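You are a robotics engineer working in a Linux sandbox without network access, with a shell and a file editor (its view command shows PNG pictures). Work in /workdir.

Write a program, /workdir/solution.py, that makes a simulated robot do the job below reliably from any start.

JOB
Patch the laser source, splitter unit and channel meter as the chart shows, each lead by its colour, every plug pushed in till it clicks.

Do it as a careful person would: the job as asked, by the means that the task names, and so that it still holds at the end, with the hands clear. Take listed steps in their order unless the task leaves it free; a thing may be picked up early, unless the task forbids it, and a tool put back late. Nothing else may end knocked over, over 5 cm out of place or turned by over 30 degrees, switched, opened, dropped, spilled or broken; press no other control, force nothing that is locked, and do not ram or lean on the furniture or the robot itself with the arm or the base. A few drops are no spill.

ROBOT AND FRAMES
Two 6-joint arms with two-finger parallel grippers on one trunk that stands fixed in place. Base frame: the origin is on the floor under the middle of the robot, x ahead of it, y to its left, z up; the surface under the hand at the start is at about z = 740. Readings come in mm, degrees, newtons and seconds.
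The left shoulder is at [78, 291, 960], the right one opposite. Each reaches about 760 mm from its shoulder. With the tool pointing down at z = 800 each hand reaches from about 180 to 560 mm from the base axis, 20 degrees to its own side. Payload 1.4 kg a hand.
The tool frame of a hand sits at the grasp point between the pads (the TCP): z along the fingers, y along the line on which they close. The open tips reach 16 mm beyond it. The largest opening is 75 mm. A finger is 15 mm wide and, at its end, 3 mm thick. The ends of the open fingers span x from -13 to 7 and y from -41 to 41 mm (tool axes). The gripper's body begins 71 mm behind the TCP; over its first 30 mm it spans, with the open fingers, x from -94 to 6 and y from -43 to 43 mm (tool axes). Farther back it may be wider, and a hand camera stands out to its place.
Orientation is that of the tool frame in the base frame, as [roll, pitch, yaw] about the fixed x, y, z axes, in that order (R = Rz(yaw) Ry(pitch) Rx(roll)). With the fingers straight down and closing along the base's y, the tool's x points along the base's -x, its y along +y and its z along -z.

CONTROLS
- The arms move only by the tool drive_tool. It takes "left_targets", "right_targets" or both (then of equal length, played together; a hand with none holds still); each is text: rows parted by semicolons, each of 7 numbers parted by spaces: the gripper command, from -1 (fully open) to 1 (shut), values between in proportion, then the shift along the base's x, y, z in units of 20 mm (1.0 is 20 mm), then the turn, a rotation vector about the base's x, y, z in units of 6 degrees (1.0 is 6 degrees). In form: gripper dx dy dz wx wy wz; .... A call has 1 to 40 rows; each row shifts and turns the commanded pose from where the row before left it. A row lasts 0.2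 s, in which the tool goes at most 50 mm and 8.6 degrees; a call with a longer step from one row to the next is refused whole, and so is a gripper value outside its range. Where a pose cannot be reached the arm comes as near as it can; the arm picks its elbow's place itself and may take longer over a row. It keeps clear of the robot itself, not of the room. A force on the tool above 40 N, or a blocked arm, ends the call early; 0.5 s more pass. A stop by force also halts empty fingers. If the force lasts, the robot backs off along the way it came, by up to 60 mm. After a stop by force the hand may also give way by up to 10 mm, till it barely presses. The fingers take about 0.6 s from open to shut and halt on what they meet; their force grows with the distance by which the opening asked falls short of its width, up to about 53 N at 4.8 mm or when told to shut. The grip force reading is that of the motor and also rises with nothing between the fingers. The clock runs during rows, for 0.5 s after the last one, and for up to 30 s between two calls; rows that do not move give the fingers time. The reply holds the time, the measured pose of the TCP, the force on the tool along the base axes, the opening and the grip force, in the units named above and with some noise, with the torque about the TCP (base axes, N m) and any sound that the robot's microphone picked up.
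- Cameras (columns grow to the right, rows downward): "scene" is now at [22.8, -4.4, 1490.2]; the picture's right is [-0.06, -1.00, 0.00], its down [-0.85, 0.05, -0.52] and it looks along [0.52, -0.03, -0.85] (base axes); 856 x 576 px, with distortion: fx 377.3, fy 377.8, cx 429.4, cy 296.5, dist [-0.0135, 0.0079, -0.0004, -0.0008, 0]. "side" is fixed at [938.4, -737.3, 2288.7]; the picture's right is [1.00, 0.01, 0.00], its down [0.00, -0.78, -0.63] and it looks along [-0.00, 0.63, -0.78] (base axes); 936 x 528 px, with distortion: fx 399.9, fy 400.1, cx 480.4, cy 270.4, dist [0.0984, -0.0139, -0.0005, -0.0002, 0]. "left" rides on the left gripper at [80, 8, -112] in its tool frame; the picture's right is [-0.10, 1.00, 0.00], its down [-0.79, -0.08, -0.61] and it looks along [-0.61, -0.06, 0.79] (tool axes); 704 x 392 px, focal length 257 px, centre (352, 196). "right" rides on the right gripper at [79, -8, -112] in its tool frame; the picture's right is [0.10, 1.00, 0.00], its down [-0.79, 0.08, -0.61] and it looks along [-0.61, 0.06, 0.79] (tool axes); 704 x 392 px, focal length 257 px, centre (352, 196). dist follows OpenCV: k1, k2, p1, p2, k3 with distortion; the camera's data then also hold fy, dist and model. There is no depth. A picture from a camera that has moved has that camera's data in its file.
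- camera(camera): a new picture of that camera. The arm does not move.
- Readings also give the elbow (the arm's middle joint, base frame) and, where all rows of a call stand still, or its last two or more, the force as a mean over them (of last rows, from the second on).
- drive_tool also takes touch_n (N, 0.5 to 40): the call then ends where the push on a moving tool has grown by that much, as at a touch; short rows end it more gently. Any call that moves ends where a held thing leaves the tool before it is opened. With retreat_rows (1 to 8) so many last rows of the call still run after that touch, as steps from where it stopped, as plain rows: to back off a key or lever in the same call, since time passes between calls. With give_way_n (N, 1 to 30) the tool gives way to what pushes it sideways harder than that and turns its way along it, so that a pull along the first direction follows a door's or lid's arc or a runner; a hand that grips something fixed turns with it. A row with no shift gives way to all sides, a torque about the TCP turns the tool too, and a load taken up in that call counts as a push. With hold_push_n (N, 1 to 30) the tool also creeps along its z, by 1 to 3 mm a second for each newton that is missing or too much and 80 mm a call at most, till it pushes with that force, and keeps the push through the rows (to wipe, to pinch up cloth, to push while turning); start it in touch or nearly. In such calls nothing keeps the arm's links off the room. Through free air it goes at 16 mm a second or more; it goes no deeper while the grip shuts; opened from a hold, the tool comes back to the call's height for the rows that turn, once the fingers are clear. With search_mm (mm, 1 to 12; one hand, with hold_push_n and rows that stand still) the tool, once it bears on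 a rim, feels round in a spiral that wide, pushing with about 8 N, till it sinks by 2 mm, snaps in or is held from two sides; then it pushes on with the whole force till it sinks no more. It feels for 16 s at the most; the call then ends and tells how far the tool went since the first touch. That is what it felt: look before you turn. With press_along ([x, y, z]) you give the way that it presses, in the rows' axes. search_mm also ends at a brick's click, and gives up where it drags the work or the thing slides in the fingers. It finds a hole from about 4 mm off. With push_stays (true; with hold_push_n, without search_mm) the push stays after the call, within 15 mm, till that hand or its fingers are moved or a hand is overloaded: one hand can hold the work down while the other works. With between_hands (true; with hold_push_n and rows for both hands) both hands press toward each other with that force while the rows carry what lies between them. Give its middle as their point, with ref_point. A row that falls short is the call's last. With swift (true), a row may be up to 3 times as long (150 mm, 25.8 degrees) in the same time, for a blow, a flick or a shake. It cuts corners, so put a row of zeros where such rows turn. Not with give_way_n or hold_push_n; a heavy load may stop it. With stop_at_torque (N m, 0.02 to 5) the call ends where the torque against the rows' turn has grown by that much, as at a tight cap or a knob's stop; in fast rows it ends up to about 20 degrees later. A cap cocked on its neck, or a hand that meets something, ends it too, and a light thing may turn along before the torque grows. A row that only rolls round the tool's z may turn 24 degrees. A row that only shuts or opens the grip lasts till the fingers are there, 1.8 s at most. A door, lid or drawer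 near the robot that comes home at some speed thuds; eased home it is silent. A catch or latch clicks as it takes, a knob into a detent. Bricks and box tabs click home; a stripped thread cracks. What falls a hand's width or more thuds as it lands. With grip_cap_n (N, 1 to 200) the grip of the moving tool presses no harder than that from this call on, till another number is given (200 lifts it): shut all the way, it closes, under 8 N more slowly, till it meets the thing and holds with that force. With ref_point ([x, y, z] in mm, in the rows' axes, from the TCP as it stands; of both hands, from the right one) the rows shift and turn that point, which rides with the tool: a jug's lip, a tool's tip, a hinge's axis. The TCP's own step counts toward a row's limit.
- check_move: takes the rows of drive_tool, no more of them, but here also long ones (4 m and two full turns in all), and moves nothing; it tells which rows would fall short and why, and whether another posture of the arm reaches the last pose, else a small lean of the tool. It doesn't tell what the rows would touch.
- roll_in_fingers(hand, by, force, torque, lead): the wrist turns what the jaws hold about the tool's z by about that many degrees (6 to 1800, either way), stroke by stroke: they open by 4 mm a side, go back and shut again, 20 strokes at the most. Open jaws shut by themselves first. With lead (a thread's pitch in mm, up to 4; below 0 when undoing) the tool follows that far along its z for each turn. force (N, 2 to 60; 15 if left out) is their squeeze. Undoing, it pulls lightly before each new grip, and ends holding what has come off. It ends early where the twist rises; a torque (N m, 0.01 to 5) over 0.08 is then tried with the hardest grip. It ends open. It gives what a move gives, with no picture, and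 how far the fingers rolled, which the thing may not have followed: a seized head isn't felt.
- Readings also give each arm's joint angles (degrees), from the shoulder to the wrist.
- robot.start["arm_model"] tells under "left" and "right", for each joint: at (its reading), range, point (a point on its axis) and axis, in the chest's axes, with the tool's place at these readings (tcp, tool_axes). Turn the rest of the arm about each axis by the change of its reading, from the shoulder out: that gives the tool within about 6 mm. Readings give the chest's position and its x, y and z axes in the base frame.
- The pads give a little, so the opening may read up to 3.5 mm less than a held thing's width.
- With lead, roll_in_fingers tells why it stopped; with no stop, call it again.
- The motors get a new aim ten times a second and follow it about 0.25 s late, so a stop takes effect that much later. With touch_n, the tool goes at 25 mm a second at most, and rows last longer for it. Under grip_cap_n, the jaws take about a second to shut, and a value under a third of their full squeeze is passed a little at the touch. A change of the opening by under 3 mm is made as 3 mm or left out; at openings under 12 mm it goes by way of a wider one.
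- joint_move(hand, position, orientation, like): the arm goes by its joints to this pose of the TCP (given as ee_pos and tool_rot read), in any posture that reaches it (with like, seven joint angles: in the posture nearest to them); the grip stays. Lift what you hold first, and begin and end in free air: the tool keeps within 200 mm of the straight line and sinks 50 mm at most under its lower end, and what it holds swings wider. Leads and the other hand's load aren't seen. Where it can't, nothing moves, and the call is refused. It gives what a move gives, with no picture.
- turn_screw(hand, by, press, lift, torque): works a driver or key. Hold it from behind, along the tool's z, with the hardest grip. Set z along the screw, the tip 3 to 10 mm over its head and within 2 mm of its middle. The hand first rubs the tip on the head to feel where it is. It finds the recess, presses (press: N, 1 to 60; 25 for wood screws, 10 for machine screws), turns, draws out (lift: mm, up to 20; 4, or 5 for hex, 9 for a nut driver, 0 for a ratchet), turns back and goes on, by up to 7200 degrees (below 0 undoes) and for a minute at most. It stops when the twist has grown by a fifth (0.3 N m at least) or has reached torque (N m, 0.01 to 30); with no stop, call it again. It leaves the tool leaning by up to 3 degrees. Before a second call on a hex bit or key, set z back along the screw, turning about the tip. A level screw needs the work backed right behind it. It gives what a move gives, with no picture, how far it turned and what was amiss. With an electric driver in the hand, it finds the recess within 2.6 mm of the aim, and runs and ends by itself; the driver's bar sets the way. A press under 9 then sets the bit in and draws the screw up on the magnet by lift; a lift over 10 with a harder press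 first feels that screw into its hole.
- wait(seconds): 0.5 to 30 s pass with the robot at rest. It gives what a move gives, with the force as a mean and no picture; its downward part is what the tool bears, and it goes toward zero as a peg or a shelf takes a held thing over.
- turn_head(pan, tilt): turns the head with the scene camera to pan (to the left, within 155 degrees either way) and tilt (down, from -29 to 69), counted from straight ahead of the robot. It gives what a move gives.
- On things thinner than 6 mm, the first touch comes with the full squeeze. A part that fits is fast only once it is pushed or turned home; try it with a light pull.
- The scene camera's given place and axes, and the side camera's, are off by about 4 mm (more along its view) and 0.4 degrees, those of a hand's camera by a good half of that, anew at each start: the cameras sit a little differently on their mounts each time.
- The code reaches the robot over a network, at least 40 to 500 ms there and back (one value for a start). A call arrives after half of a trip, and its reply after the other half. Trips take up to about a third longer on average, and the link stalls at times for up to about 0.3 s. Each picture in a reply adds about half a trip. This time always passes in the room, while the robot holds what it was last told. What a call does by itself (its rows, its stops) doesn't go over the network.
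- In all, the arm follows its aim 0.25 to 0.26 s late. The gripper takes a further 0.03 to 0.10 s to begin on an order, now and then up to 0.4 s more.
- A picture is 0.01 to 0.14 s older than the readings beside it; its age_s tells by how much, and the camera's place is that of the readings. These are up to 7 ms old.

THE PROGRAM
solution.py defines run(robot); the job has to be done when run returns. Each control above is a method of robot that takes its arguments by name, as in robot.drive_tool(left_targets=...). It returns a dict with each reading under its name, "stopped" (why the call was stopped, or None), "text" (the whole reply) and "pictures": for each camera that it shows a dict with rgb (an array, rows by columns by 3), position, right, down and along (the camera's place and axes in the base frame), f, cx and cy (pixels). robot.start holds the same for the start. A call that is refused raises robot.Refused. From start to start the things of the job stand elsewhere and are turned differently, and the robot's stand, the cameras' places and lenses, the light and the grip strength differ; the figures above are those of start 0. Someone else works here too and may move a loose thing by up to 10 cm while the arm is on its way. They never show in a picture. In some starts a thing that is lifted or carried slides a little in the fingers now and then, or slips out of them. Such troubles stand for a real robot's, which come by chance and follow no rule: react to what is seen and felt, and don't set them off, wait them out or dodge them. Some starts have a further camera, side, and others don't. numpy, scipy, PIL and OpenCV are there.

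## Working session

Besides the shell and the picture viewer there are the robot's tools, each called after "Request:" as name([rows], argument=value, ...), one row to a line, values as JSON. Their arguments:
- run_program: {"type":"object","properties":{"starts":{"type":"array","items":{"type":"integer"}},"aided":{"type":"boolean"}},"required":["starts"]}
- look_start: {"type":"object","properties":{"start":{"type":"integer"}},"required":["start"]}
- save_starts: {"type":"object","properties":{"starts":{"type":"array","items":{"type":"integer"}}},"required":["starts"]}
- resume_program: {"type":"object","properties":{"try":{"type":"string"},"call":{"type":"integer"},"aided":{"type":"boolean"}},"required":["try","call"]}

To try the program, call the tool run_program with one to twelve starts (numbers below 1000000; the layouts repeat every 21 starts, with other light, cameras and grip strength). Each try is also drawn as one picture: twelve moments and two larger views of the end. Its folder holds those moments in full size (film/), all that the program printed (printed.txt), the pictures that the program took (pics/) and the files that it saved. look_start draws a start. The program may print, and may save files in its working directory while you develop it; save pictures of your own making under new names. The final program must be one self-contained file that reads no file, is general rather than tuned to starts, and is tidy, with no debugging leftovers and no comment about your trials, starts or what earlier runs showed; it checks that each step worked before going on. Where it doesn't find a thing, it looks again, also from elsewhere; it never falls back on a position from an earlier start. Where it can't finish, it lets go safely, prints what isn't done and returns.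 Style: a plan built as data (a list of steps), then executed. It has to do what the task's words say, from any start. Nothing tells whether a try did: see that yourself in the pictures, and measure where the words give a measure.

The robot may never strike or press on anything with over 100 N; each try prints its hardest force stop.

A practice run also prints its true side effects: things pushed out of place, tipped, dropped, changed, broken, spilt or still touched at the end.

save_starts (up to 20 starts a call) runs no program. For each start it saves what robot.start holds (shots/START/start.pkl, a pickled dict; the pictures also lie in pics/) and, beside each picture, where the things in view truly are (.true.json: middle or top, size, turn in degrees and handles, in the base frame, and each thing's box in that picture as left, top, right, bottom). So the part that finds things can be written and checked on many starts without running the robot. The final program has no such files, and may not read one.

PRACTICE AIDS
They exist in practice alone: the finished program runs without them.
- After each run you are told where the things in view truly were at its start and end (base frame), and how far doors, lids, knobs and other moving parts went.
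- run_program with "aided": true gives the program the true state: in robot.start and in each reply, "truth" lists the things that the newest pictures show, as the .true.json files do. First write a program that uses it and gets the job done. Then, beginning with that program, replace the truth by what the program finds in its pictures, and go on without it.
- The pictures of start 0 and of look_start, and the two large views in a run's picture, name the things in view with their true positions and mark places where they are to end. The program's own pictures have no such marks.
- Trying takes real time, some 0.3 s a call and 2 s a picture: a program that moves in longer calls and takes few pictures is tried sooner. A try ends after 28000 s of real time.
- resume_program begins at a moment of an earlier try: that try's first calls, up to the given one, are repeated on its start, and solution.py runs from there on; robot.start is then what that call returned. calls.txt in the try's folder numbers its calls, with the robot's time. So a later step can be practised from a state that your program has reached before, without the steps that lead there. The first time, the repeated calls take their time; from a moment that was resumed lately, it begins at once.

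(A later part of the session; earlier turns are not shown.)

View /workdir/v/m0.png

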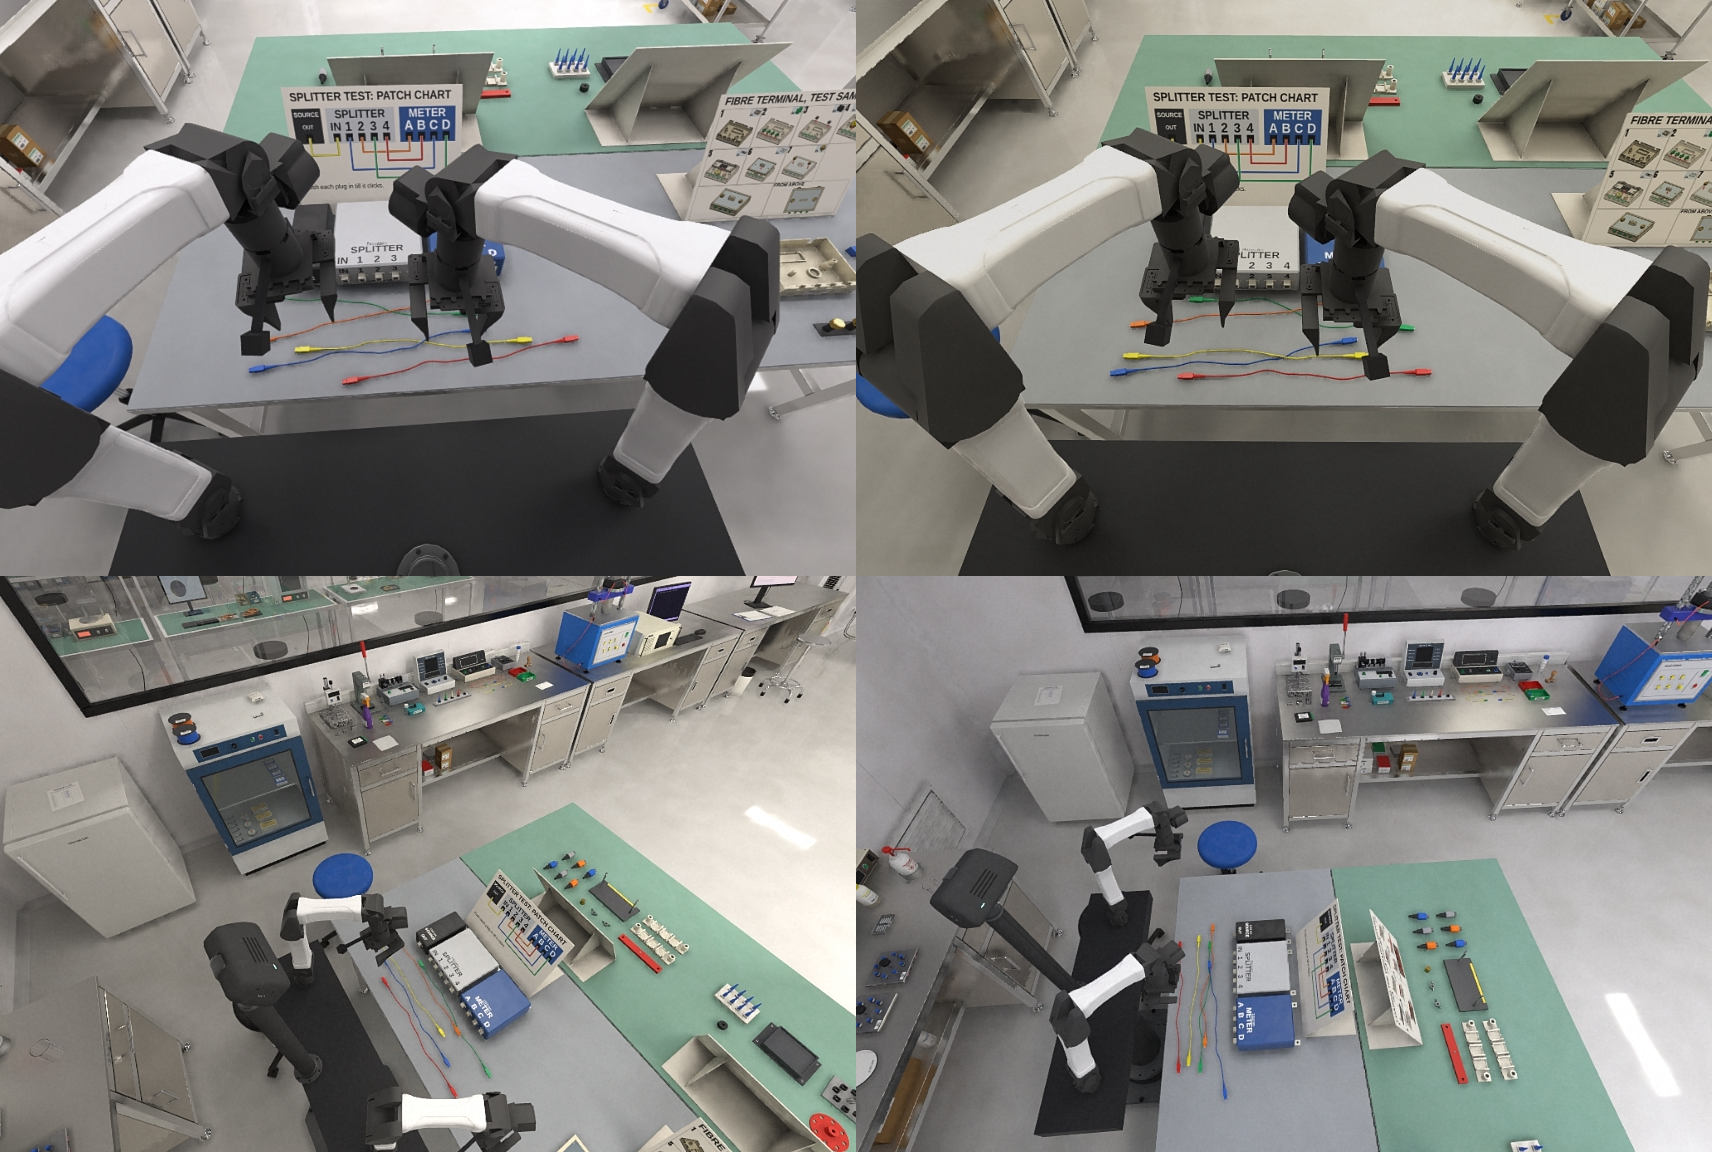

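View /workdir/v/m4.png

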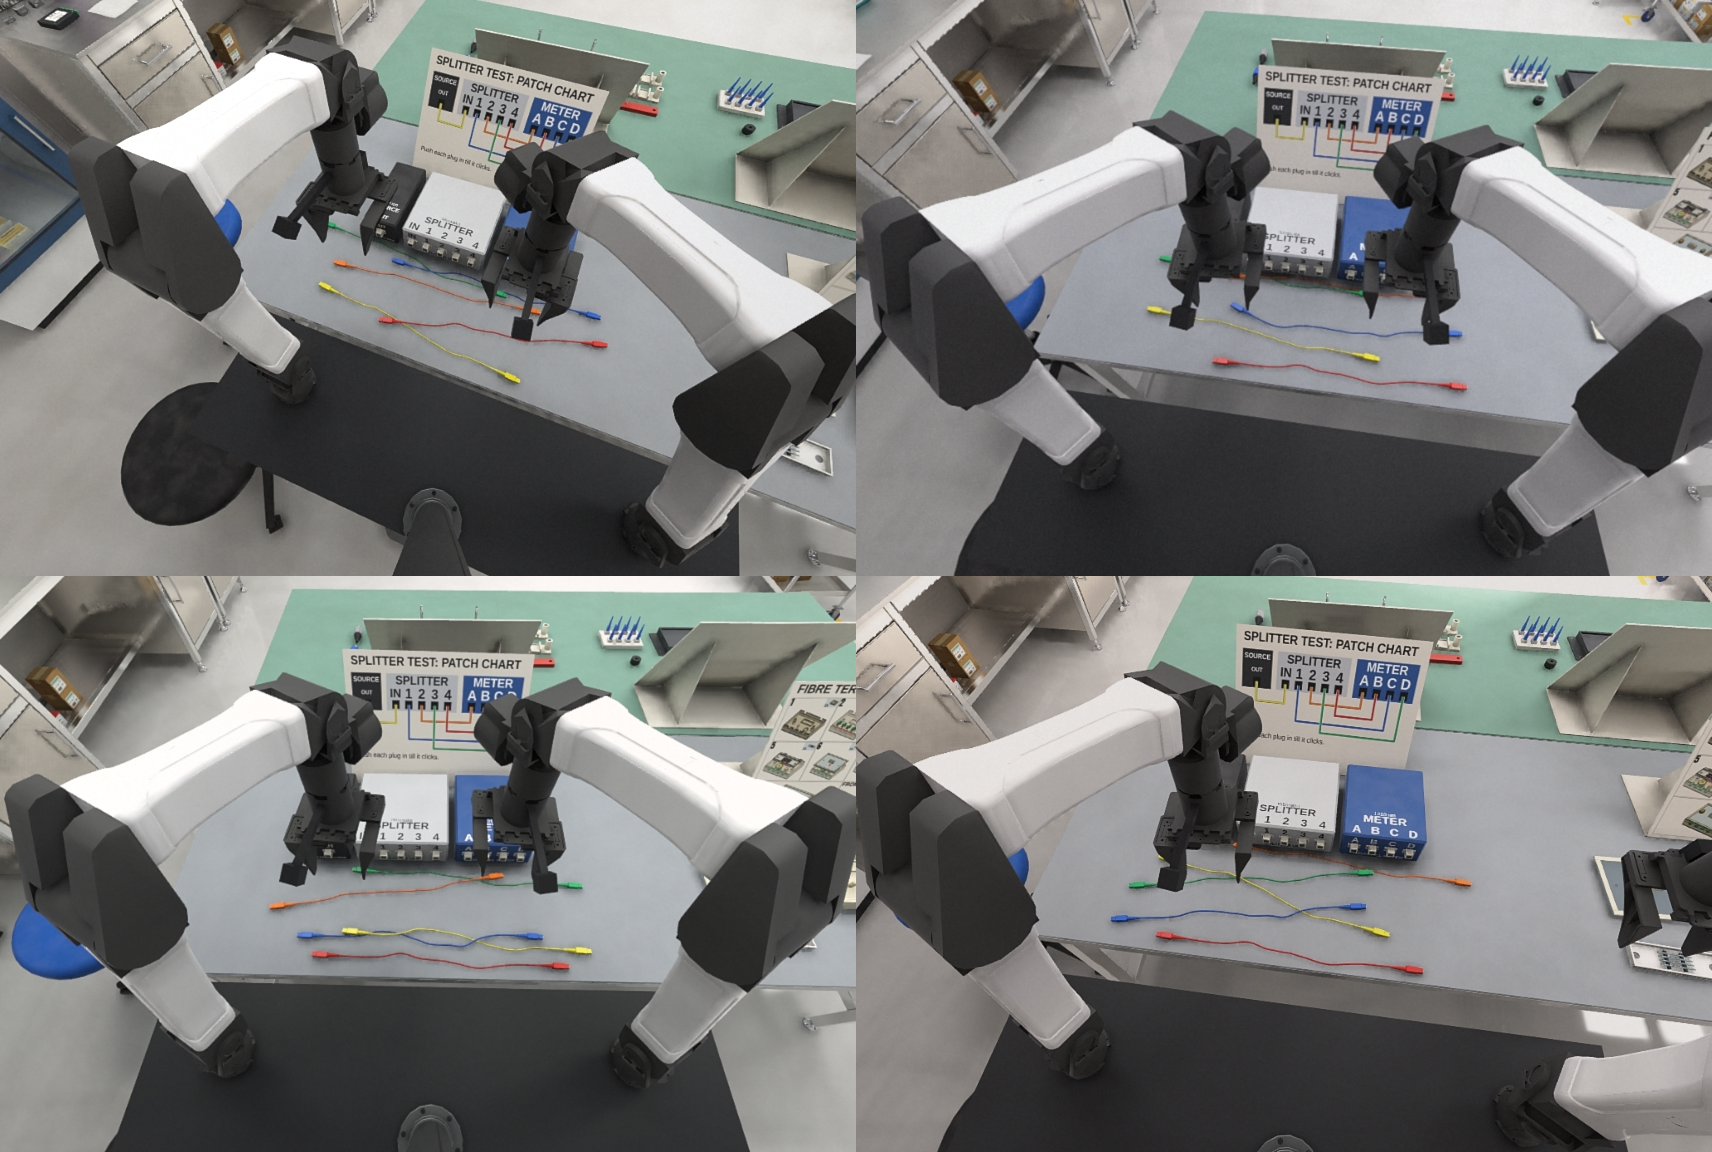

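View /workdir/v/m8.png

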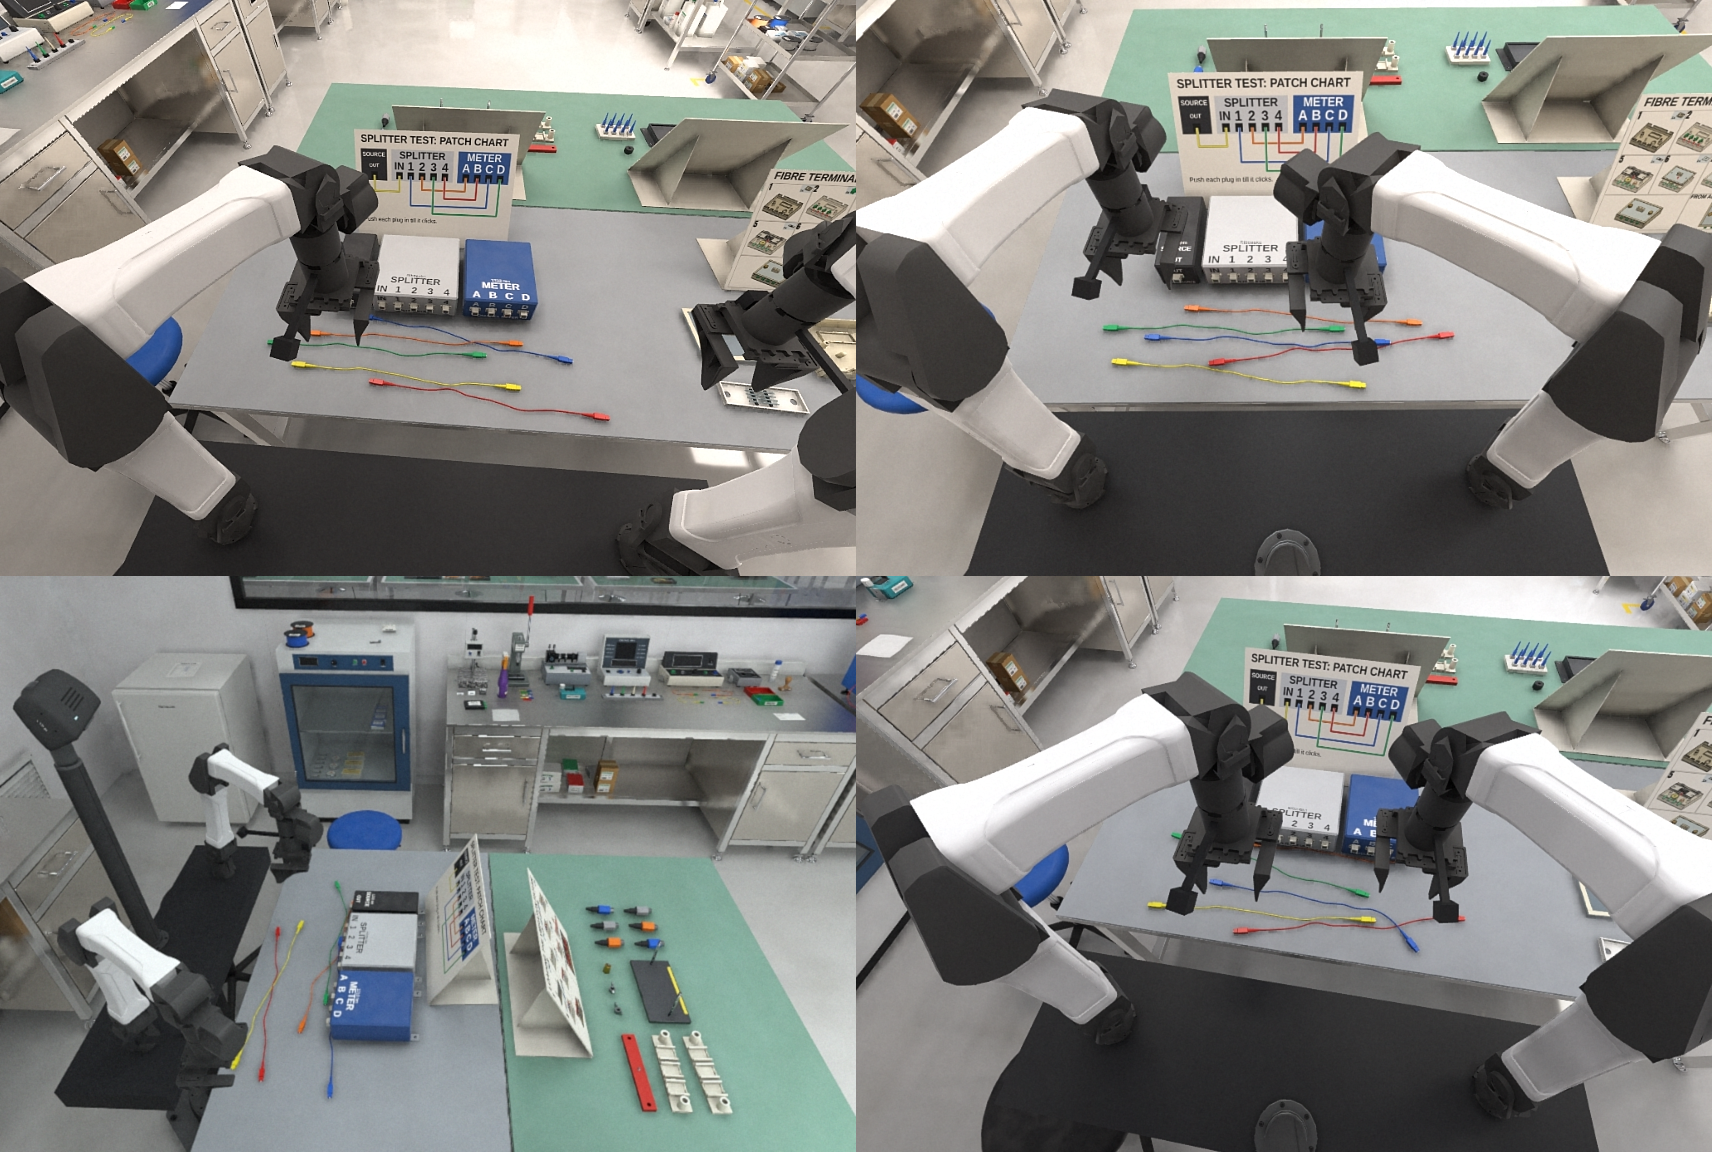

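View /workdir/v/m12.png

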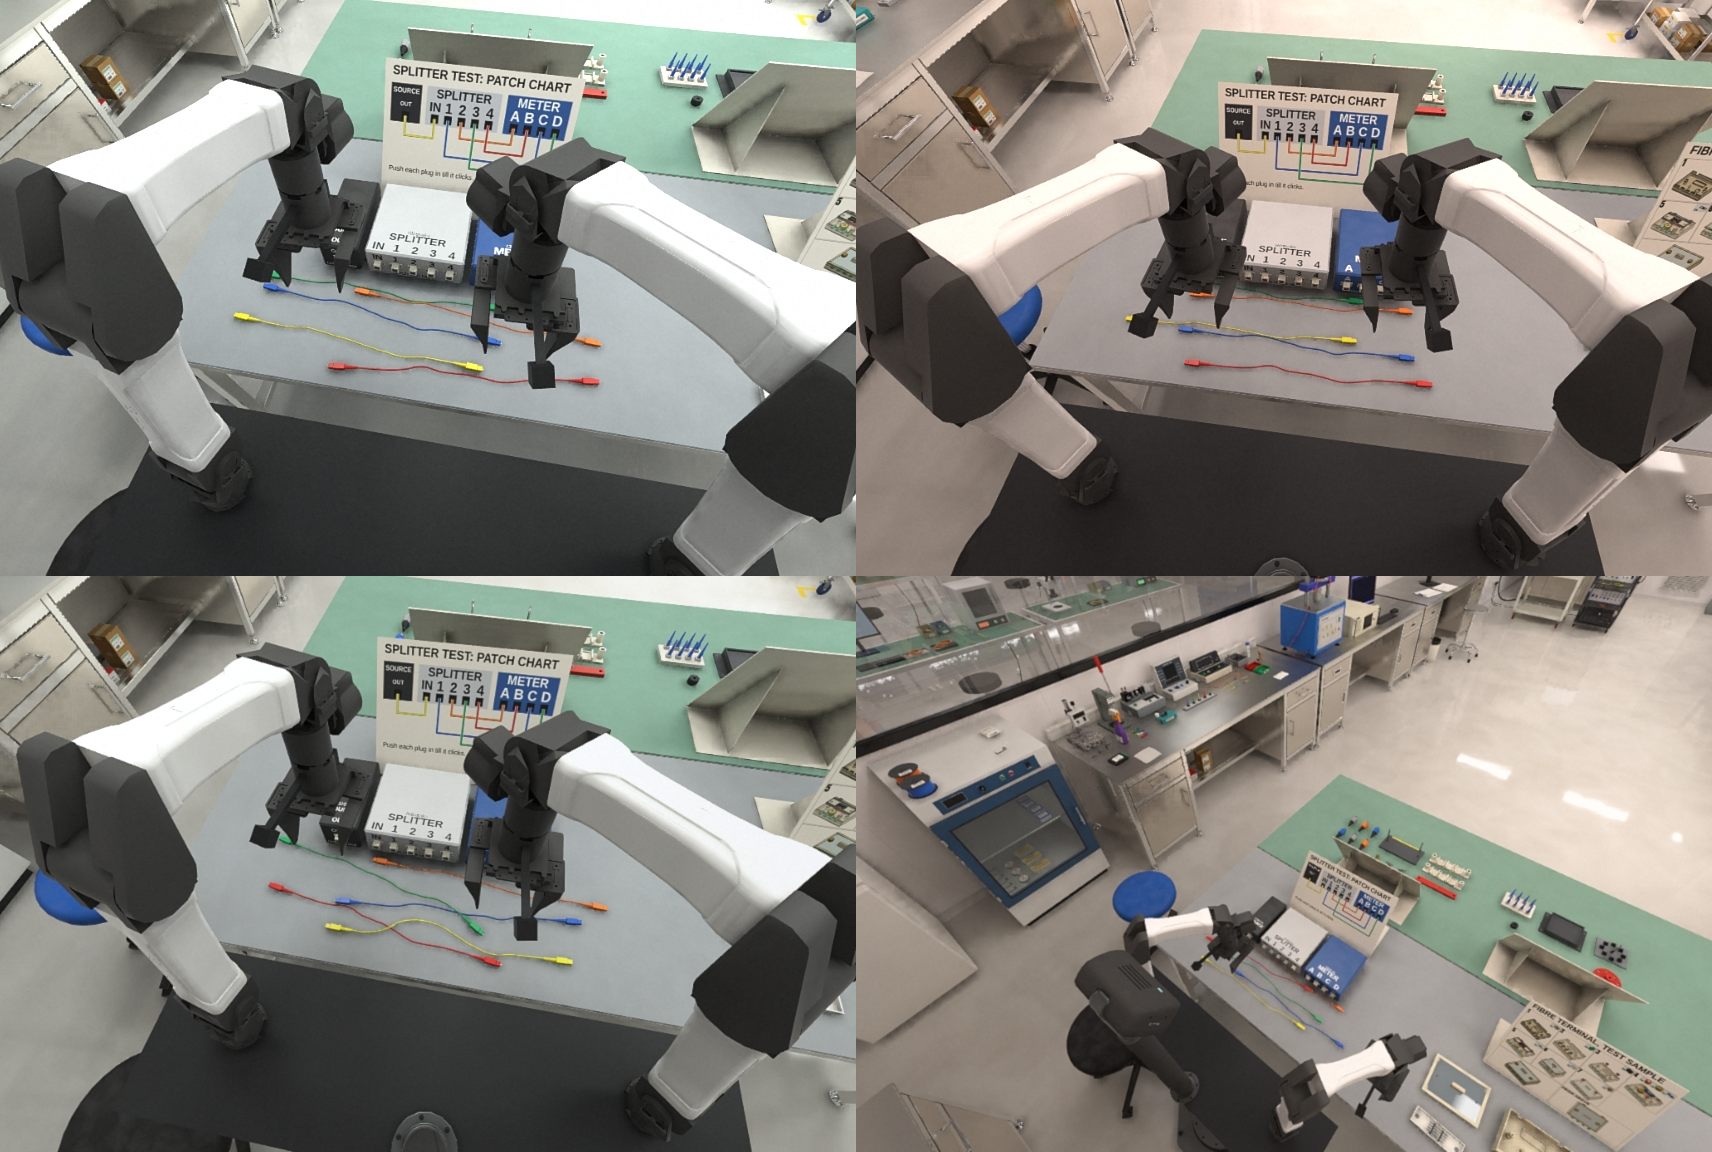

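View /workdir/v/m16.png

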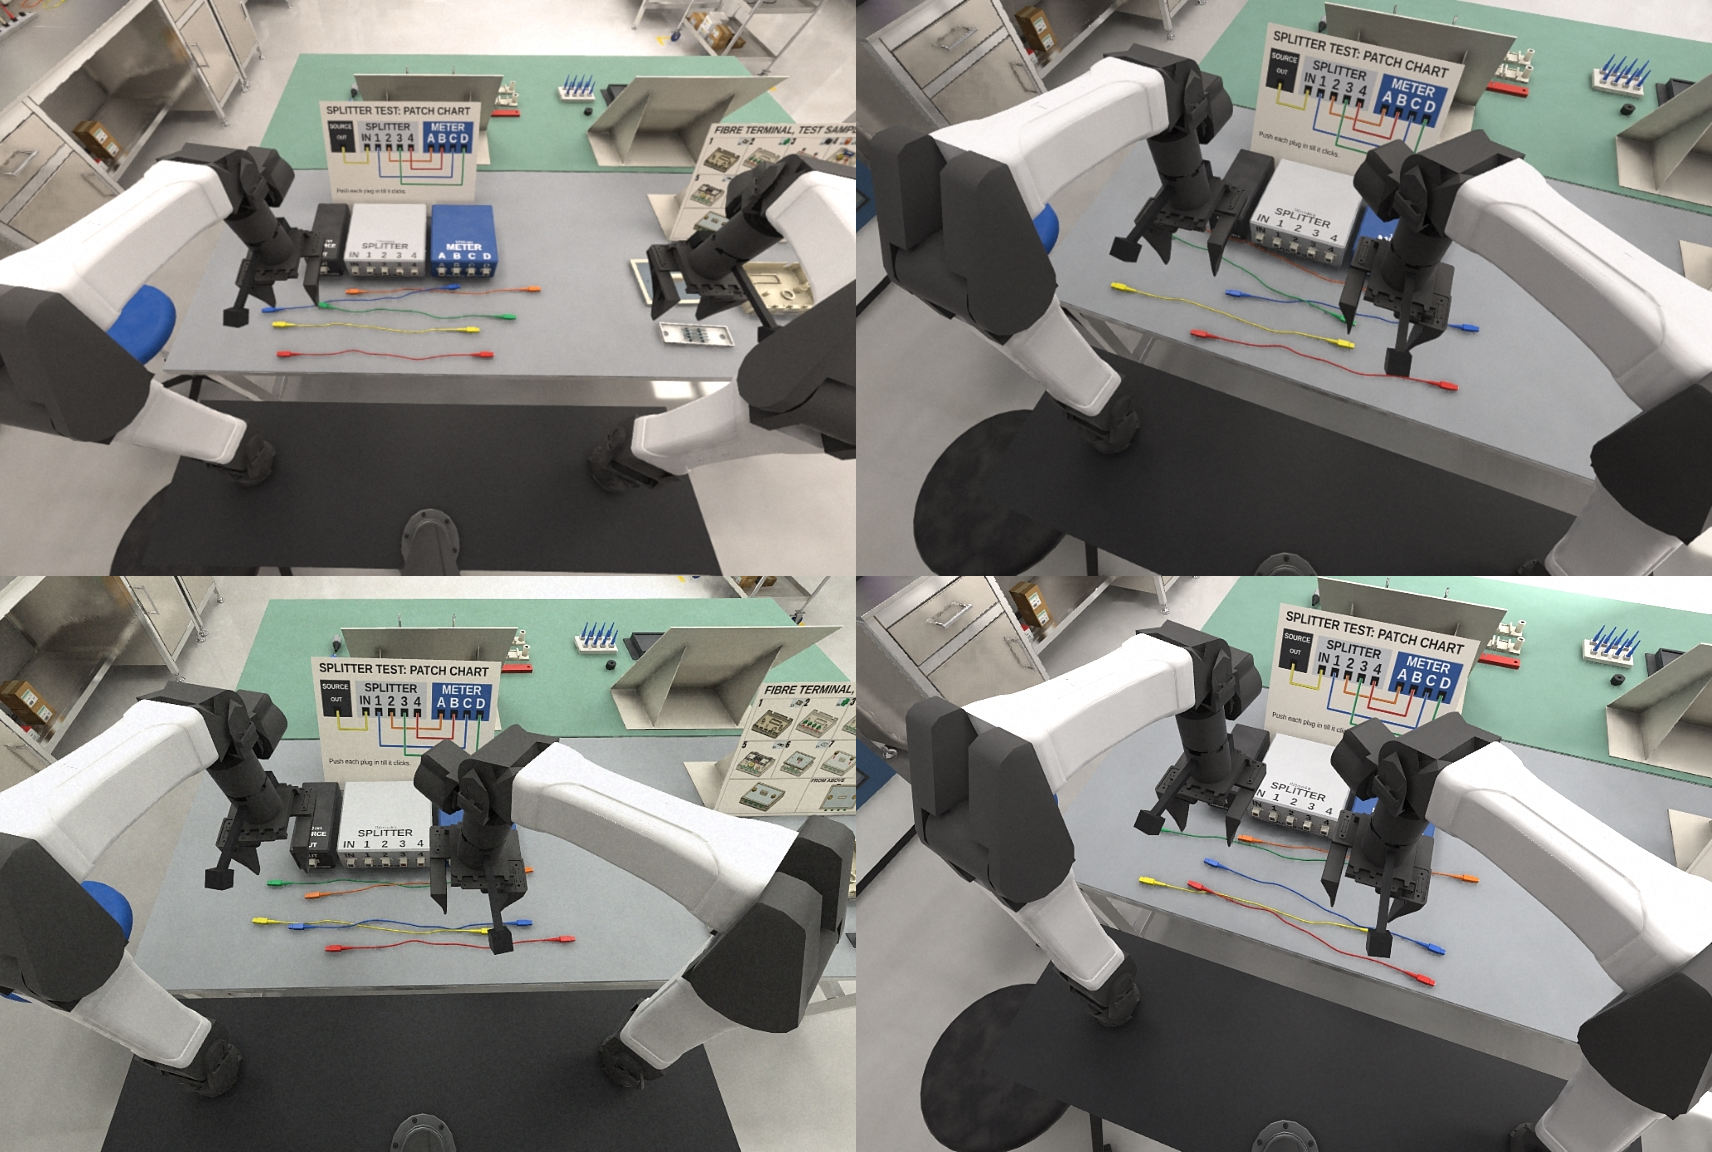

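```bash
cd /workdir; python3 -c "
import json,glob
for i in range(21):
    th={}
    for f in glob.glob(f'shots/{i}/pics/*.true.json'):
        for t in json.load(open(f))['things']:
            th[(t['name'],tuple(t['centre']))]=t
    print(i, ' | '.join(f\"{k[0].split()[0][:3]} {k[1][0]:.0f},{k[1][1]:.0f},{k[1][2]:.0f} y{t['yaw']:.0f}\" for k,t in sorted(th.items()) if 'plug' in k[0]), [k for k in th if 'test' not in k[0]])
"
```

```text
0 blu 324,320,745 y7 | blu 381,-130,745 y-180 | gre 425,-115,745 y176 | gre 499,335,745 y-9 | ora 386,327,745 y12 | ora 482,-121,745 y-170 | red 286,126,745 y7 | red 345,-327,745 y-173 | yel 350,-225,745 y179 | yel 360,231,745 y-1 []
1 blu 321,328,745 y9 | blu 392,-123,745 y-171 | gre 426,-249,745 y174 | gre 494,192,745 y-1 | ora 431,311,745 y7 | ora 491,-141,745 y-176 | red 313,190,745 y1 | red 324,-267,745 y-179 | yel 356,309,745 y0 | yel 359,-146,745 y180 []
2 blu 360,-189,745 y180 | blu 362,269,745 y0 | gre 461,-291,745 y177 | gre 482,165,745 y-3 | ora 453,-121,747 y177 | ora 458,335,745 y0 | red 320,179,745 y1 | red 327,-278,745 y-179 | yel 383,363,745 y2 | yel 400,-93,745 y-178 [('splice deck', (360.0, -690.0, 746.0))]
3 blu 409,117,748 y6 | blu 472,-335,745 y-171 | gre 388,-246,745 y178 | gre 406,208,745 y-2 | ora 401,-162,745 y180 | ora 416,287,745 y-2 | red 284,216,745 y3 | red 311,-241,745 y-177 | yel 346,-220,745 y178 | yel 360,237,745 y-2 []
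4 blu 423,261,745 y1 | blu 449,-193,745 y-177 | gre 427,22,745 y178 | gre 463,476,745 y-4 | ora 368,393,745 y5 | ora 410,-62,745 y-175 | red 271,225,745 y14 | red 383,-218,745 y-166 | yel 245,-58,745 y174 | yel 294,397,745 y-6 []
5 blu 413,160,745 y-23 | blu 416,-291,745 y-175 | gre 489,-101,745 y175 | gre 523,354,745 y-4 | ora 497,-275,745 y178 | ora 499,182,745 y5 | red 289,167,745 y1 | red 300,-290,745 y-179 | yel 339,-117,745 y174 | yel 384,338,745 y-6 []
6 blu 287,254,745 y1 | blu 295,-196,745 y177 | gre 414,-297,745 y176 | gre 443,159,745 y-4 | ora 353,326,745 y10 | ora 432,-125,745 y-170 | red 234,-240,745 y178 | red 247,217,745 y-2 | yel 266,-290,745 y176 | yel 297,162,745 y-5 []
7 blu 311,368,745 y11 | blu 395,-79,745 y-172 | gre 389,357,745 y11 | gre 476,-91,745 y-171 | ora 481,-295,745 y176 | ora 511,161,745 y-4 | red 280,-188,745 y179 | red 286,269,745 y-1 | yel 348,-126,745 y169 | yel 456,316,745 y-11 [('splice deck', (360.0, -690.0, 746.0))]
8 blu 421,-270,745 y170 | blu 500,181,745 y-10 | gre 414,384,745 y0 | gre 417,-73,745 y-180 | ora 445,298,745 y1 | ora 453,-159,745 y-180 | red 294,-325,745 y175 | red 334,130,745 y-5 | yel 345,-146,745 y178 | yel 362,311,745 y-2 [('splice deck', (360.0, -690.0, 746.0))]
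9 blu 326,-188,746 y178 | blu 341,269,745 y-3 | gre 358,-96,745 y179 | gre 363,361,745 y-1 | ora 372,-262,745 y175 | ora 408,194,745 y-5 | red 287,130,745 y7 | red 340,-324,745 y-173 | yel 238,-128,745 y174 | yel 286,326,745 y-6 []
10 blu 440,115,745 y3 | blu 487,-339,745 y-174 | gre 394,370,745 y22 | gre 432,-78,745 y-176 | ora 386,-167,745 y174 | ora 454,275,745 y-9 | red 244,148,745 y9 | red 314,-303,745 y-171 | yel 245,-275,745 y172 | yel 305,178,745 y-8 [('splice deck', (310.0, -690.0, 746.0))]
11 blu 320,-207,745 y131 | blu 392,227,745 y-3 | gre 419,-90,745 y169 | gre 505,359,745 y-11 | ora 510,191,745 y1 | ora 522,-266,745 y-179 | red 287,144,745 y12 | red 387,-301,745 y-171 | yel 315,349,745 y5 | yel 353,-106,745 y-175 []
12 blu 398,-44,745 y174 | blu 442,411,745 y-6 | gre 474,-42,745 y180 | gre 474,415,745 y0 | ora 429,-240,745 y175 | ora 465,216,745 y-5 | red 295,222,745 y6 | red 344,-233,745 y-174 | yel 337,-14,745 y177 | yel 364,442,745 y-3 []
13 blu 372,-198,745 y179 | blu 378,259,745 y-1 | gre 498,369,745 y0 | gre 499,-88,745 y-180 | ora 471,258,745 y2 | ora 486,-199,745 y-178 | red 304,225,745 y2 | red 319,-232,745 y-178 | yel 388,382,745 y1 | yel 397,-75,745 y-179 []
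14 blu 337,235,745 y5 | blu 376,-221,745 y-175 | gre 332,-29,745 y146 | gre 458,408,745 y-13 | ora 420,-274,745 y177 | ora 444,182,745 y-3 | red 264,-65,745 y172 | red 340,385,745 y-10 | yel 276,237,745 y0 | yel 289,-202,745 y-178 []
15 blu 374,164,745 y2 | blu 393,-293,745 y-178 | gre 396,271,745 y19 | gre 420,-181,745 y180 | ora 494,235,745 y1 | ora 502,-222,745 y-179 | red 415,368,745 y10 | red 489,-82,748 y-171 | yel 334,313,745 y3 | yel 358,-143,745 y-177 [('splice deck', (360.0, -690.0, 746.0))]
16 blu 415,407,745 y7 | blu 488,-44,745 y-173 | gre 404,-181,745 y177 | gre 428,274,746 y-13 | ora 471,202,745 y2 | ora 486,-255,745 y-178 | red 297,340,745 y1 | red 303,-117,745 y-179 | yel 366,-88,745 y179 | yel 374,369,745 y-1 [('splice deck', (360.0, -640.0, 746.0))]
17 blu 390,254,745 y9 | blu 467,-196,745 y-170 | gre 406,36,745 y172 | gre 487,486,745 y-10 | ora 482,-38,745 y175 | ora 525,417,745 y-5 | red 283,281,745 y7 | red 335,-173,745 y-173 | yel 324,483,745 y4 | yel 353,27,745 y-176 []
18 blu 331,-207,745 y180 | blu 331,249,745 y-2 | gre 431,-143,745 y180 | gre 436,314,745 y-1 | ora 404,226,745 y7 | ora 458,-228,745 y-173 | red 282,167,745 y1 | red 293,-290,745 y-179 | yel 313,-129,745 y176 | yel 344,327,745 y-5 []
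19 blu 344,-159,745 y175 | blu 383,296,745 y-5 | gre 426,454,745 y6 | gre 476,0,745 y-174 | ora 464,250,745 y7 | ora 516,-204,745 y-173 | red 280,-150,745 y175 | red 323,305,745 y-5 | yel 303,403,745 y5 | yel 341,-52,745 y-175 []
20 blu 365,225,745 y2 | blu 379,-232,745 y-178 | gre 402,256,745 y1 | gre 410,-201,745 y-179 | ora 512,180,745 y3 | ora 531,-277,745 y-175 | red 300,157,745 y3 | red 322,-299,745 y-177 | yel 317,288,745 y3 | yel 341,-168,745 y-177 [('splice deck', (360.0, -690.0, 746.0))]
```

```bash
cd /workdir
cat > solution.py <<'E'
import numpy as np, os, pickle
from scipy.spatial.transform import Rotation as Rot

def rpy(r): return Rot.from_euler('xyz', r, degrees=True).as_matrix()
DOWN = np.diag([-1.,1,-1])
def Rz(a): return Rot.from_euler('z',a,degrees=True).as_matrix()
def Ry(a): return Rot.from_euler('y',a,degrees=True).as_matrix()
def Rx(a): return Rot.from_euler('x',a,degrees=True).as_matrix()

def run(robot):
    st = {'r': robot.start}
    print(os.getcwd(), os.listdir('.'))
    def move(h, p, R, g=-1, hold=2, step=30):
        r = st['r']
        d = np.array(p, float) - r[h+'_ee_pos']
        w = Rot.from_matrix(R @ rpy(r[h+'_tool_rot']).T).as_rotvec(degrees=True)
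        n = int(max(1, np.ceil(np.linalg.norm(d)/step), np.ceil(np.linalg.norm(w)/7)))
        row = ' '.join('%.4f' % v for v in [g, *(d/n/20), *(w/n/6)])
        rows = ';'.join([row]*n + ['%g 0 0 0 0 0 0' % g]*hold)
        r = robot.drive_tool(**{h+'_targets': rows})
        st['r'] = r
        print(h, 'want', np.round(p,1), 'got', r[h+'_ee_pos'], r[h+'_tool_rot'], r[h+'_ft_force'], r[h+'_joint angles'], r['stopped'], list(r['pictures']), r['time'])
        return r
    move('right', [300,-400,950], DOWN)
    r = move('left', [300,400,950], DOWN)
    print(r['text'])
    print({k:v for k,v in r.items() if k not in('text','pictures','truth')})
    r = robot.camera(camera='scene'); print(r['text'], list(r))
    move('left', [400,100,900], DOWN); robot.camera(camera='left')
    move('left', [400,100,900], DOWN)
    move('left', [450,100,850], Ry(-30)@DOWN); robot.camera(camera='left')
    move('left', [480,100,790], Ry(-20)@DOWN); robot.camera(camera='left')
    move('left', [480,100,790], DOWN); robot.camera(camera='left')
    move('left', [480,180,790], Ry(-35)@DOWN); robot.camera(camera='left')
    move('left', [400,180,900], Ry(-50)@DOWN); robot.camera(camera='left')
    move('left', [400,180,900], DOWN)
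    move('left', [286,126,790], Rz(90)@DOWN); robot.camera(camera='left')
    move('left', [286,160,770], Rz(90)@DOWN); robot.camera(camera='left')
    move('left', [286,126,900], Rz(90)@DOWN)
    r=robot.check_move(left_targets='-1 20 0 0 0 0 0'); print(r['text'], list(r))
E
```

```text
(no output)
```

Request:
run_program(starts=[0], aided=true)

```text
start 0: the program ran to its end; ended at 29 s after 23 calls; force stops 0; side effects: none; picture: runs/003_start0/film.png
truly, at the start (base frame, mm): red test lead middle [316.0, -101.0, 742.0]; red test plug middle [286.0, 126.0, 745.0], turned 7.0 degrees; red test plug middle [345.0, -327.0, 745.0], turned -173.0 degrees; yellow test lead middle [359.0, 3.0, 742.0]; yellow test plug middle [360.0, 231.0, 745.0], turned -1.0 degrees; yellow test plug middle [350.0, -225.0, 745.0], turned 179.0 degrees; blue test lead middle [351.0, 94.0, 743.0]; blue test plug middle [324.0, 320.0, 745.0], turned 7.0 degrees; blue test plug middle [381.0, -130.0, 745.0], turned -180.0 degrees; green test lead middle [462.0, 110.0, 742.0]; green test plug middle [499.0, 335.0, 745.0], turned -9.0 degrees; green test plug middle [425.0, -115.0, 745.0], turned 176.0 degrees; orange test lead middle [435.0, 103.0, 743.0]; orange test plug middle [386.0, 327.0, 745.0], turned 12.0 degrees; orange test plug middle [482.0, -121.0, 745.0], turned -170.0 degrees
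truly, at the end (base frame, mm): red test lead middle [316.0, -101.0, 742.0]; red test plug middle [286.0, 126.0, 745.0], turned 7.0 degrees; red test plug middle [345.0, -327.0, 745.0], turned -173.0 degrees; yellow test lead middle [359.0, 3.0, 742.0]; yellow test plug middle [360.0, 231.0, 745.0], turned -1.0 degrees; yellow test plug middle [350.0, -225.0, 745.0], turned 179.0 degrees; blue test lead middle [351.0, 94.0, 743.0]; blue test plug middle [324.0, 320.0, 745.0], turned 7.0 degrees; blue test plug middle [381.0, -130.0, 745.0], turned -180.0 degrees; green test lead middle [462.0, 110.0, 742.0]; green test plug middle [499.0, 335.0, 745.0], turned -9.0 degrees; green test plug middle [425.0, -115.0, 745.0], turned 176.0 degrees; orange test lead middle [435.0, 103.0, 743.0]; orange test plug middle [386.0, 327.0, 745.0], turned 12.0 degrees; orange test plug middle [482.0, -121.0, 745.0], turned -170.0 degrees; splice deck middle [360.0, -690.0, 746.0], turned -93.0 degrees
3, -18.8], 'left_elbow': [105.2, 316.1, 1223.1], 'right_ee_pos': [295.3, -399.4, 946.6], 'right_tool_rot': [-179.6, -0.4, -180.0], 'right_ft_force': [-0.4, 1.5, -0.3], 'right_mean force': [-0.63, 0.15, -0.26], 'right_moment': [-0.02, 0.05, 0.01], 'right_opening': 75.0, 'right_finger_force': 0.1, 'right_joint angles': [-19.3, 6.0, 0.0, 105.9, 68.3, 90.5, -19.3], 'right_elbow': [104.9, -315.8, 1223.0], "left joints allow a turn about the tool's z of": [100.0, -140.0], 'chest position': [-0.2, 0.2, 959.8], 'chest axes': [[1.0, 0.0, 0.0], [0.0, 1.0, 0.0], [0.0, 0.0, 1.0]], 'head pan, tilt': [-3.7, 58.6]}
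taken ['stopped', 'text', 'taken', 'truth', 'pictures']
left want [400 100 900] got [403.6, 102.0, 900.4] [-179.6, 0.2, 179.7] [-1.8, 0.5, -0.7] [26.9, 38.1, 0.0, 71.8, 69.7, 89.7, 26.7] None [] 9.5
left want [400 100 900] got [402.1, 98.6, 900.5] [-179.5, 0.3, 179.8] [0.9, 0.3, -0.3] [27.5, 38.0, 0.0, 71.9, 69.7, 89.7, 27.3] None [] 10.8
left want [450 100 850] got [450.4, 102.2, 846.3] [179.5, 29.2, -179.4] [0.8, -1.5, 0.3] [29.9, 28.0, 0.0, 102.6, 24.0, 104.8, 27.2] None [] 12.8
left want [480 100 790] got [477.6, 101.6, 792.8] [179.9, 20.8, 179.6] [-0.9, 0.3, 1.2] [26.4, 42.9, 0.0, 89.0, 29.2, 99.1, 24.5] None [] 14.5
left want [480 100 790] got [484.0, 96.5, 796.2] [-179.7, 0.9, -180.0] [2.0, -0.8, 0.4] [23.5, 64.1, 0.0, 48.4, 66.6, 90.1, 23.5] None [] 16.2
left want [480 180 790] got [473.6, 179.8, 780.0] [179.9, 32.9, -180.0] [0.4, -0.9, -0.6] [18.5, 32.3, 0.0, 115.9, 0.3, 100.0, 15.7] None [] 18.3
left want [400 180 900] got [406.4, 180.1, 905.4] [-179.7, 51.5, -179.7] [1.4, 0.4, 0.3] [26.1, -4.2, 0.0, 139.3, -3.6, 110.2, 17.2] None [] 20.4
left want [400 180 900] got [395.1, 181.2, 898.3] [179.5, -0.4, 179.9] [-1.6, 0.9, -0.8] [17.6, 30.1, 0.0, 85.1, 65.3, 90.3, 17.4] None [] 23.1
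left want [286 126 790] got [286.2, 129.7, 791.8] [179.8, -0.1, -94.5] [1.7, 0.0, -0.9] [28.7, 15.1, 0.0, 135.1, 29.8, 89.8, 114.2] None [] 26.7
left want [286 160 770] got [285.6, 158.6, 770.4] [-179.7, -0.1, -89.0] [0.6, -0.6, -0.5] [23.4, 16.3, 0.0, 141.0, 22.4, 90.0, 114.4] None [] 28.2
left want [286 126 900] got [286.0, 151.3, 803.3] [-179.9, 0.0, -90.5] [0.3, 1.0, -0.4] [24.8, 10.5, 0.0, 137.5, 31.9, 90.0, 114.4] None [] 29.4
left hand would fall short: row 1 (row 1: the arm can't take that pose from this posture; short by 105.0 mm and 0.0 degrees; no clear posture reaches the last pose from here) ['stopped', 'text', 'left hand would fall short', 'truth', 'pictures']
```

```bash
cd /workdir; ls runs runs/003_start0 runs/003_start0/pics; head -c 3500 runs/003_start0/printed.txt; cat runs/003_start0/calls.txt | cut -c1-200
```

```text
runs:
003_start0

runs/003_start0:
calls.txt
film
film.png
pics
printed.txt
solution.py

runs/003_start0/pics:
000_left.json
000_left.png
000_right.json
000_right.png
000_scene.json
000_scene.png
000_side.json
000_side.png
004_scene.json
004_scene.png
006_left.json
006_left.png
010_left.json
010_left.png
012_left.json
012_left.png
014_left.json
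014_left.png
017_left.json
017_left.png
019_left.json
019_left.png
023_left.json
023_left.png
025_left.json
025_left.png
/workdir/runs/003_start0 ['.link', 'solution.py', 'printed.txt', 'pics']
right want [ 300 -400  950] got [295.2, -399.4, 946.6] [-179.6, -0.4, -180.0] [-1.2, 0.0, -1.4] [-19.3, 6.0, 0.0, 105.9, 68.3, 90.5, -19.3] None [] 3.4
left want [300 400 950] got [296.4, 397.7, 949.2] [179.8, -0.3, -179.7] [-1.1, 0.1, -0.2] [-19.1, 6.0, 0.0, 105.3, 68.9, 90.3, -18.8] None [] 6.2
time: 6.2
left_ee_pos: [296.4, 397.7, 949.2]
left_tool_rot: [179.8, -0.3, -179.7]
left_ft_force: [-1.1, 0.1, -0.2]
left_mean force: [-1.27, -0.32, -0.77]
left_moment: [0.0, 0.04, 0.02]
left_opening: 75.0
left_finger_force: 0.1
left_joint angles: [-19.1, 6.0, 0.0, 105.3, 68.9, 90.3, -18.8]
left_elbow: [105.2, 316.1, 1223.1]
right_ee_pos: [295.3, -399.4, 946.6]
right_tool_rot: [-179.6, -0.4, -180.0]
right_ft_force: [-0.4, 1.5, -0.3]
right_mean force: [-0.63, 0.15, -0.26]
right_moment: [-0.02, 0.05, 0.01]
right_opening: 75.0
right_finger_force: 0.1
right_joint angles: [-19.3, 6.0, 0.0, 105.9, 68.3, 90.5, -19.3]
right_elbow: [104.9, -315.8, 1223.0]
left joints allow a turn about the tool's z of: [100.0, -140.0]
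chest position: [-0.2, 0.2, 959.8]
chest axes: [[1.0, 0.0, 0.0], [0.0, 1.0, 0.0], [0.0, 0.0, 1.0]]
head pan, tilt: [-3.7, 58.6]
{'stopped': None, 'time': 6.2, 'left_ee_pos': [296.4, 397.7, 949.2], 'left_tool_rot': [179.8, -0.3, -179.7], 'left_ft_force': [-1.1, 0.1, -0.2], 'left_mean force': [-1.27, -0.32, -0.77], 'left_moment': [0.0, 0.04, 0.02], 'left_opening': 75.0, 'left_finger_force': 0.1, 'left_joint angles': [-19.1, 6.0, 0.0, 105.3, 68.9, 90.3, -18.8], 'left_elbow': [105.2, 316.1, 1223.1], 'right_ee_pos': [295.3, -399.4, 946.6], 'right_tool_rot': [-179.6, -0.4, -180.0], 'right_ft_force': [-0.4, 1.5, -0.3], 'right_mean force': [-0.63, 0.15, -0.26], 'right_moment': [-0.02, 0.05, 0.01], 'right_opening': 75.0, 'right_finger_force': 0.1, 'right_joint angles': [-19.3, 6.0, 0.0, 105.9, 68.3, 90.5, -19.3], 'right_elbow': [104.9, -315.8, 1223.0], "left joints allow a turn about the tool's z of": [100.0, -140.0], 'chest position': [-0.2, 0.2, 959.8], 'chest axes': [[1.0, 0.0, 0.0], [0.0, 1.0, 0.0], [0.0, 0.0, 1.0]], 'head pan, tilt': [-3.7, 58.6]}
taken ['stopped', 'text', 'taken', 'truth', 'pictures']
left want [400 100 900] got [403.6, 102.0, 900.4] [-179.6, 0.2, 179.7] [-1.8, 0.5, -0.7] [26.9, 38.1, 0.0, 71.8, 69.7, 89.7, 26.7] None [] 9.5
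left want [400 100 900] got [402.1, 98.6, 900.5] [-179.5, 0.3, 179.8] [0.9, 0.3, -0.3] [27.5, 38.0, 0.0, 71.9, 69.7, 89.7, 27.3] None [] 10.8
left want [450 100 850] got [450.4, 102.2, 846.3] [179.5, 29.2, -179.4] [0.8, -1.5, 0.3] [29.9, 28.0, 0.0, 102.6, 24.0, 104.8, 27.2] None [] 12.8
left want [480 100 790] got [477.6, 101.6, 792.8] [179.9, 20.8, 179.6] [-0.9, 0.3, 1.2] [26.4, 42.9, 0.0, 89.0, 29.2, 99.1, 24.5] None [] 14.5
left want [480 100 790] got [484.0, 96.5, 796.2] [-179.7, 0.9, -180.0] [2.0, -0.8, 0.4] [23.5, 64.1, 0.0, 48.4, 66.6, 90.1, 23.5] None [] 16.2
left want [480 180 790] got [473.6, 179.8, 780.0] [179.9, 32.9, -180.0] [0.4, -0.9, -0.6] [18.5, 32.3, 0.0, 115.9, 0.3, 100.0, 15.7] None [] 18.3
left want [400 180 900] got [406.4, 180.1, 905.4] [-179.7, 51.5, -179.7] [1.4, 0.4, 0.3] [26.1, -4.2, 0.0, 139.3, -3.6, 110.2, 17.2] None [] 20.4
left want [400 180 900] got [395.1, 181.2, 898.3] [179.5, -0.4, 179.9] [-1.6, 0.9, -0.8] [17.6, 30.1, 0.0, 85.1, 65.3, 90.3, 17.4] None [] 23.1
left want [286 126 790] got [286.2, 129.7, 791.8] [179.8, -0.1, -94.5] [1.7, 0.0, -0.9] [28.7, 15.1, 0.0, 135.1, 29.8, 89.8, 114.2] None [] 26.1 3.4 s drive_tool
2 6.2 s drive_tool
3 6.3 s camera
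4 9.5 s drive_tool
5 9.6 s camera
6 10.8 s drive_tool
7 12.8 s drive_tool
8 12.9 s camera
9 14.5 s drive_tool
10 14.6 s camera
11 16.2 s drive_tool
12 16.3 s camera
13 18.3 s drive_tool
14 18.4 s camera
15 20.4 s drive_tool
16 20.5 s camera
17 23.1 s drive_tool
18 26.7 s drive_tool
19 26.8 s camera
20 28.2 s drive_tool
21 28.3 s camera
22 29.4 s drive_tool
23 29.4 s check_move
```

```bash
cd /workdir; cat > mont.py <<'E'
import sys, cv2, numpy as np
def mont(files, out, cols=2, scale=1.0, crop=None):
    ims=[]
    for f in files:
        im=cv2.imread(f) if isinstance(f,str) else f
        if crop: im=im[crop[1]:crop[3],crop[0]:crop[2]]
        im=cv2.resize(im,None,fx=scale,fy=scale,interpolation=cv2.INTER_CUBIC if scale>1 else cv2.INTER_AREA)
        if isinstance(f,str): cv2.putText(im,f.split('/')[-1][:-4],(3,14),0,0.5,(255,0,255),1)
        ims.append(im)
    h=max(i.shape[0] for i in ims); w=max(i.shape[1] for i in ims)
    ims=[cv2.copyMakeBorder(i,0,h-i.shape[0],0,w-i.shape[1],0) for i in ims]
    while len(ims)%cols: ims.append(np.zeros_like(ims[0]))
    cv2.imwrite(out,np.vstack([np.hstack(ims[k:k+cols]) for k in range(0,len(ims),cols)]))
if __name__=='__main__':
    out,cols,scale,crop=sys.argv[1:5]
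    mont(sys.argv[5:],out,int(cols),float(scale),None if crop=='-' else [int(x) for x in crop.split(',')])
E
cd runs/003_start0/pics; python3 /workdir/mont.py /workdir/v/a.png 2 1 - 006_left.png 010_left.png 012_left.png 014_left.png 017_left.png 019_left.png 023_left.png 025_left.png;  python3 /workdir/mont.py /workdir/v/b.png 1 2.5 220,70,620,400 004_scene.png
```

```text
(no output)
```

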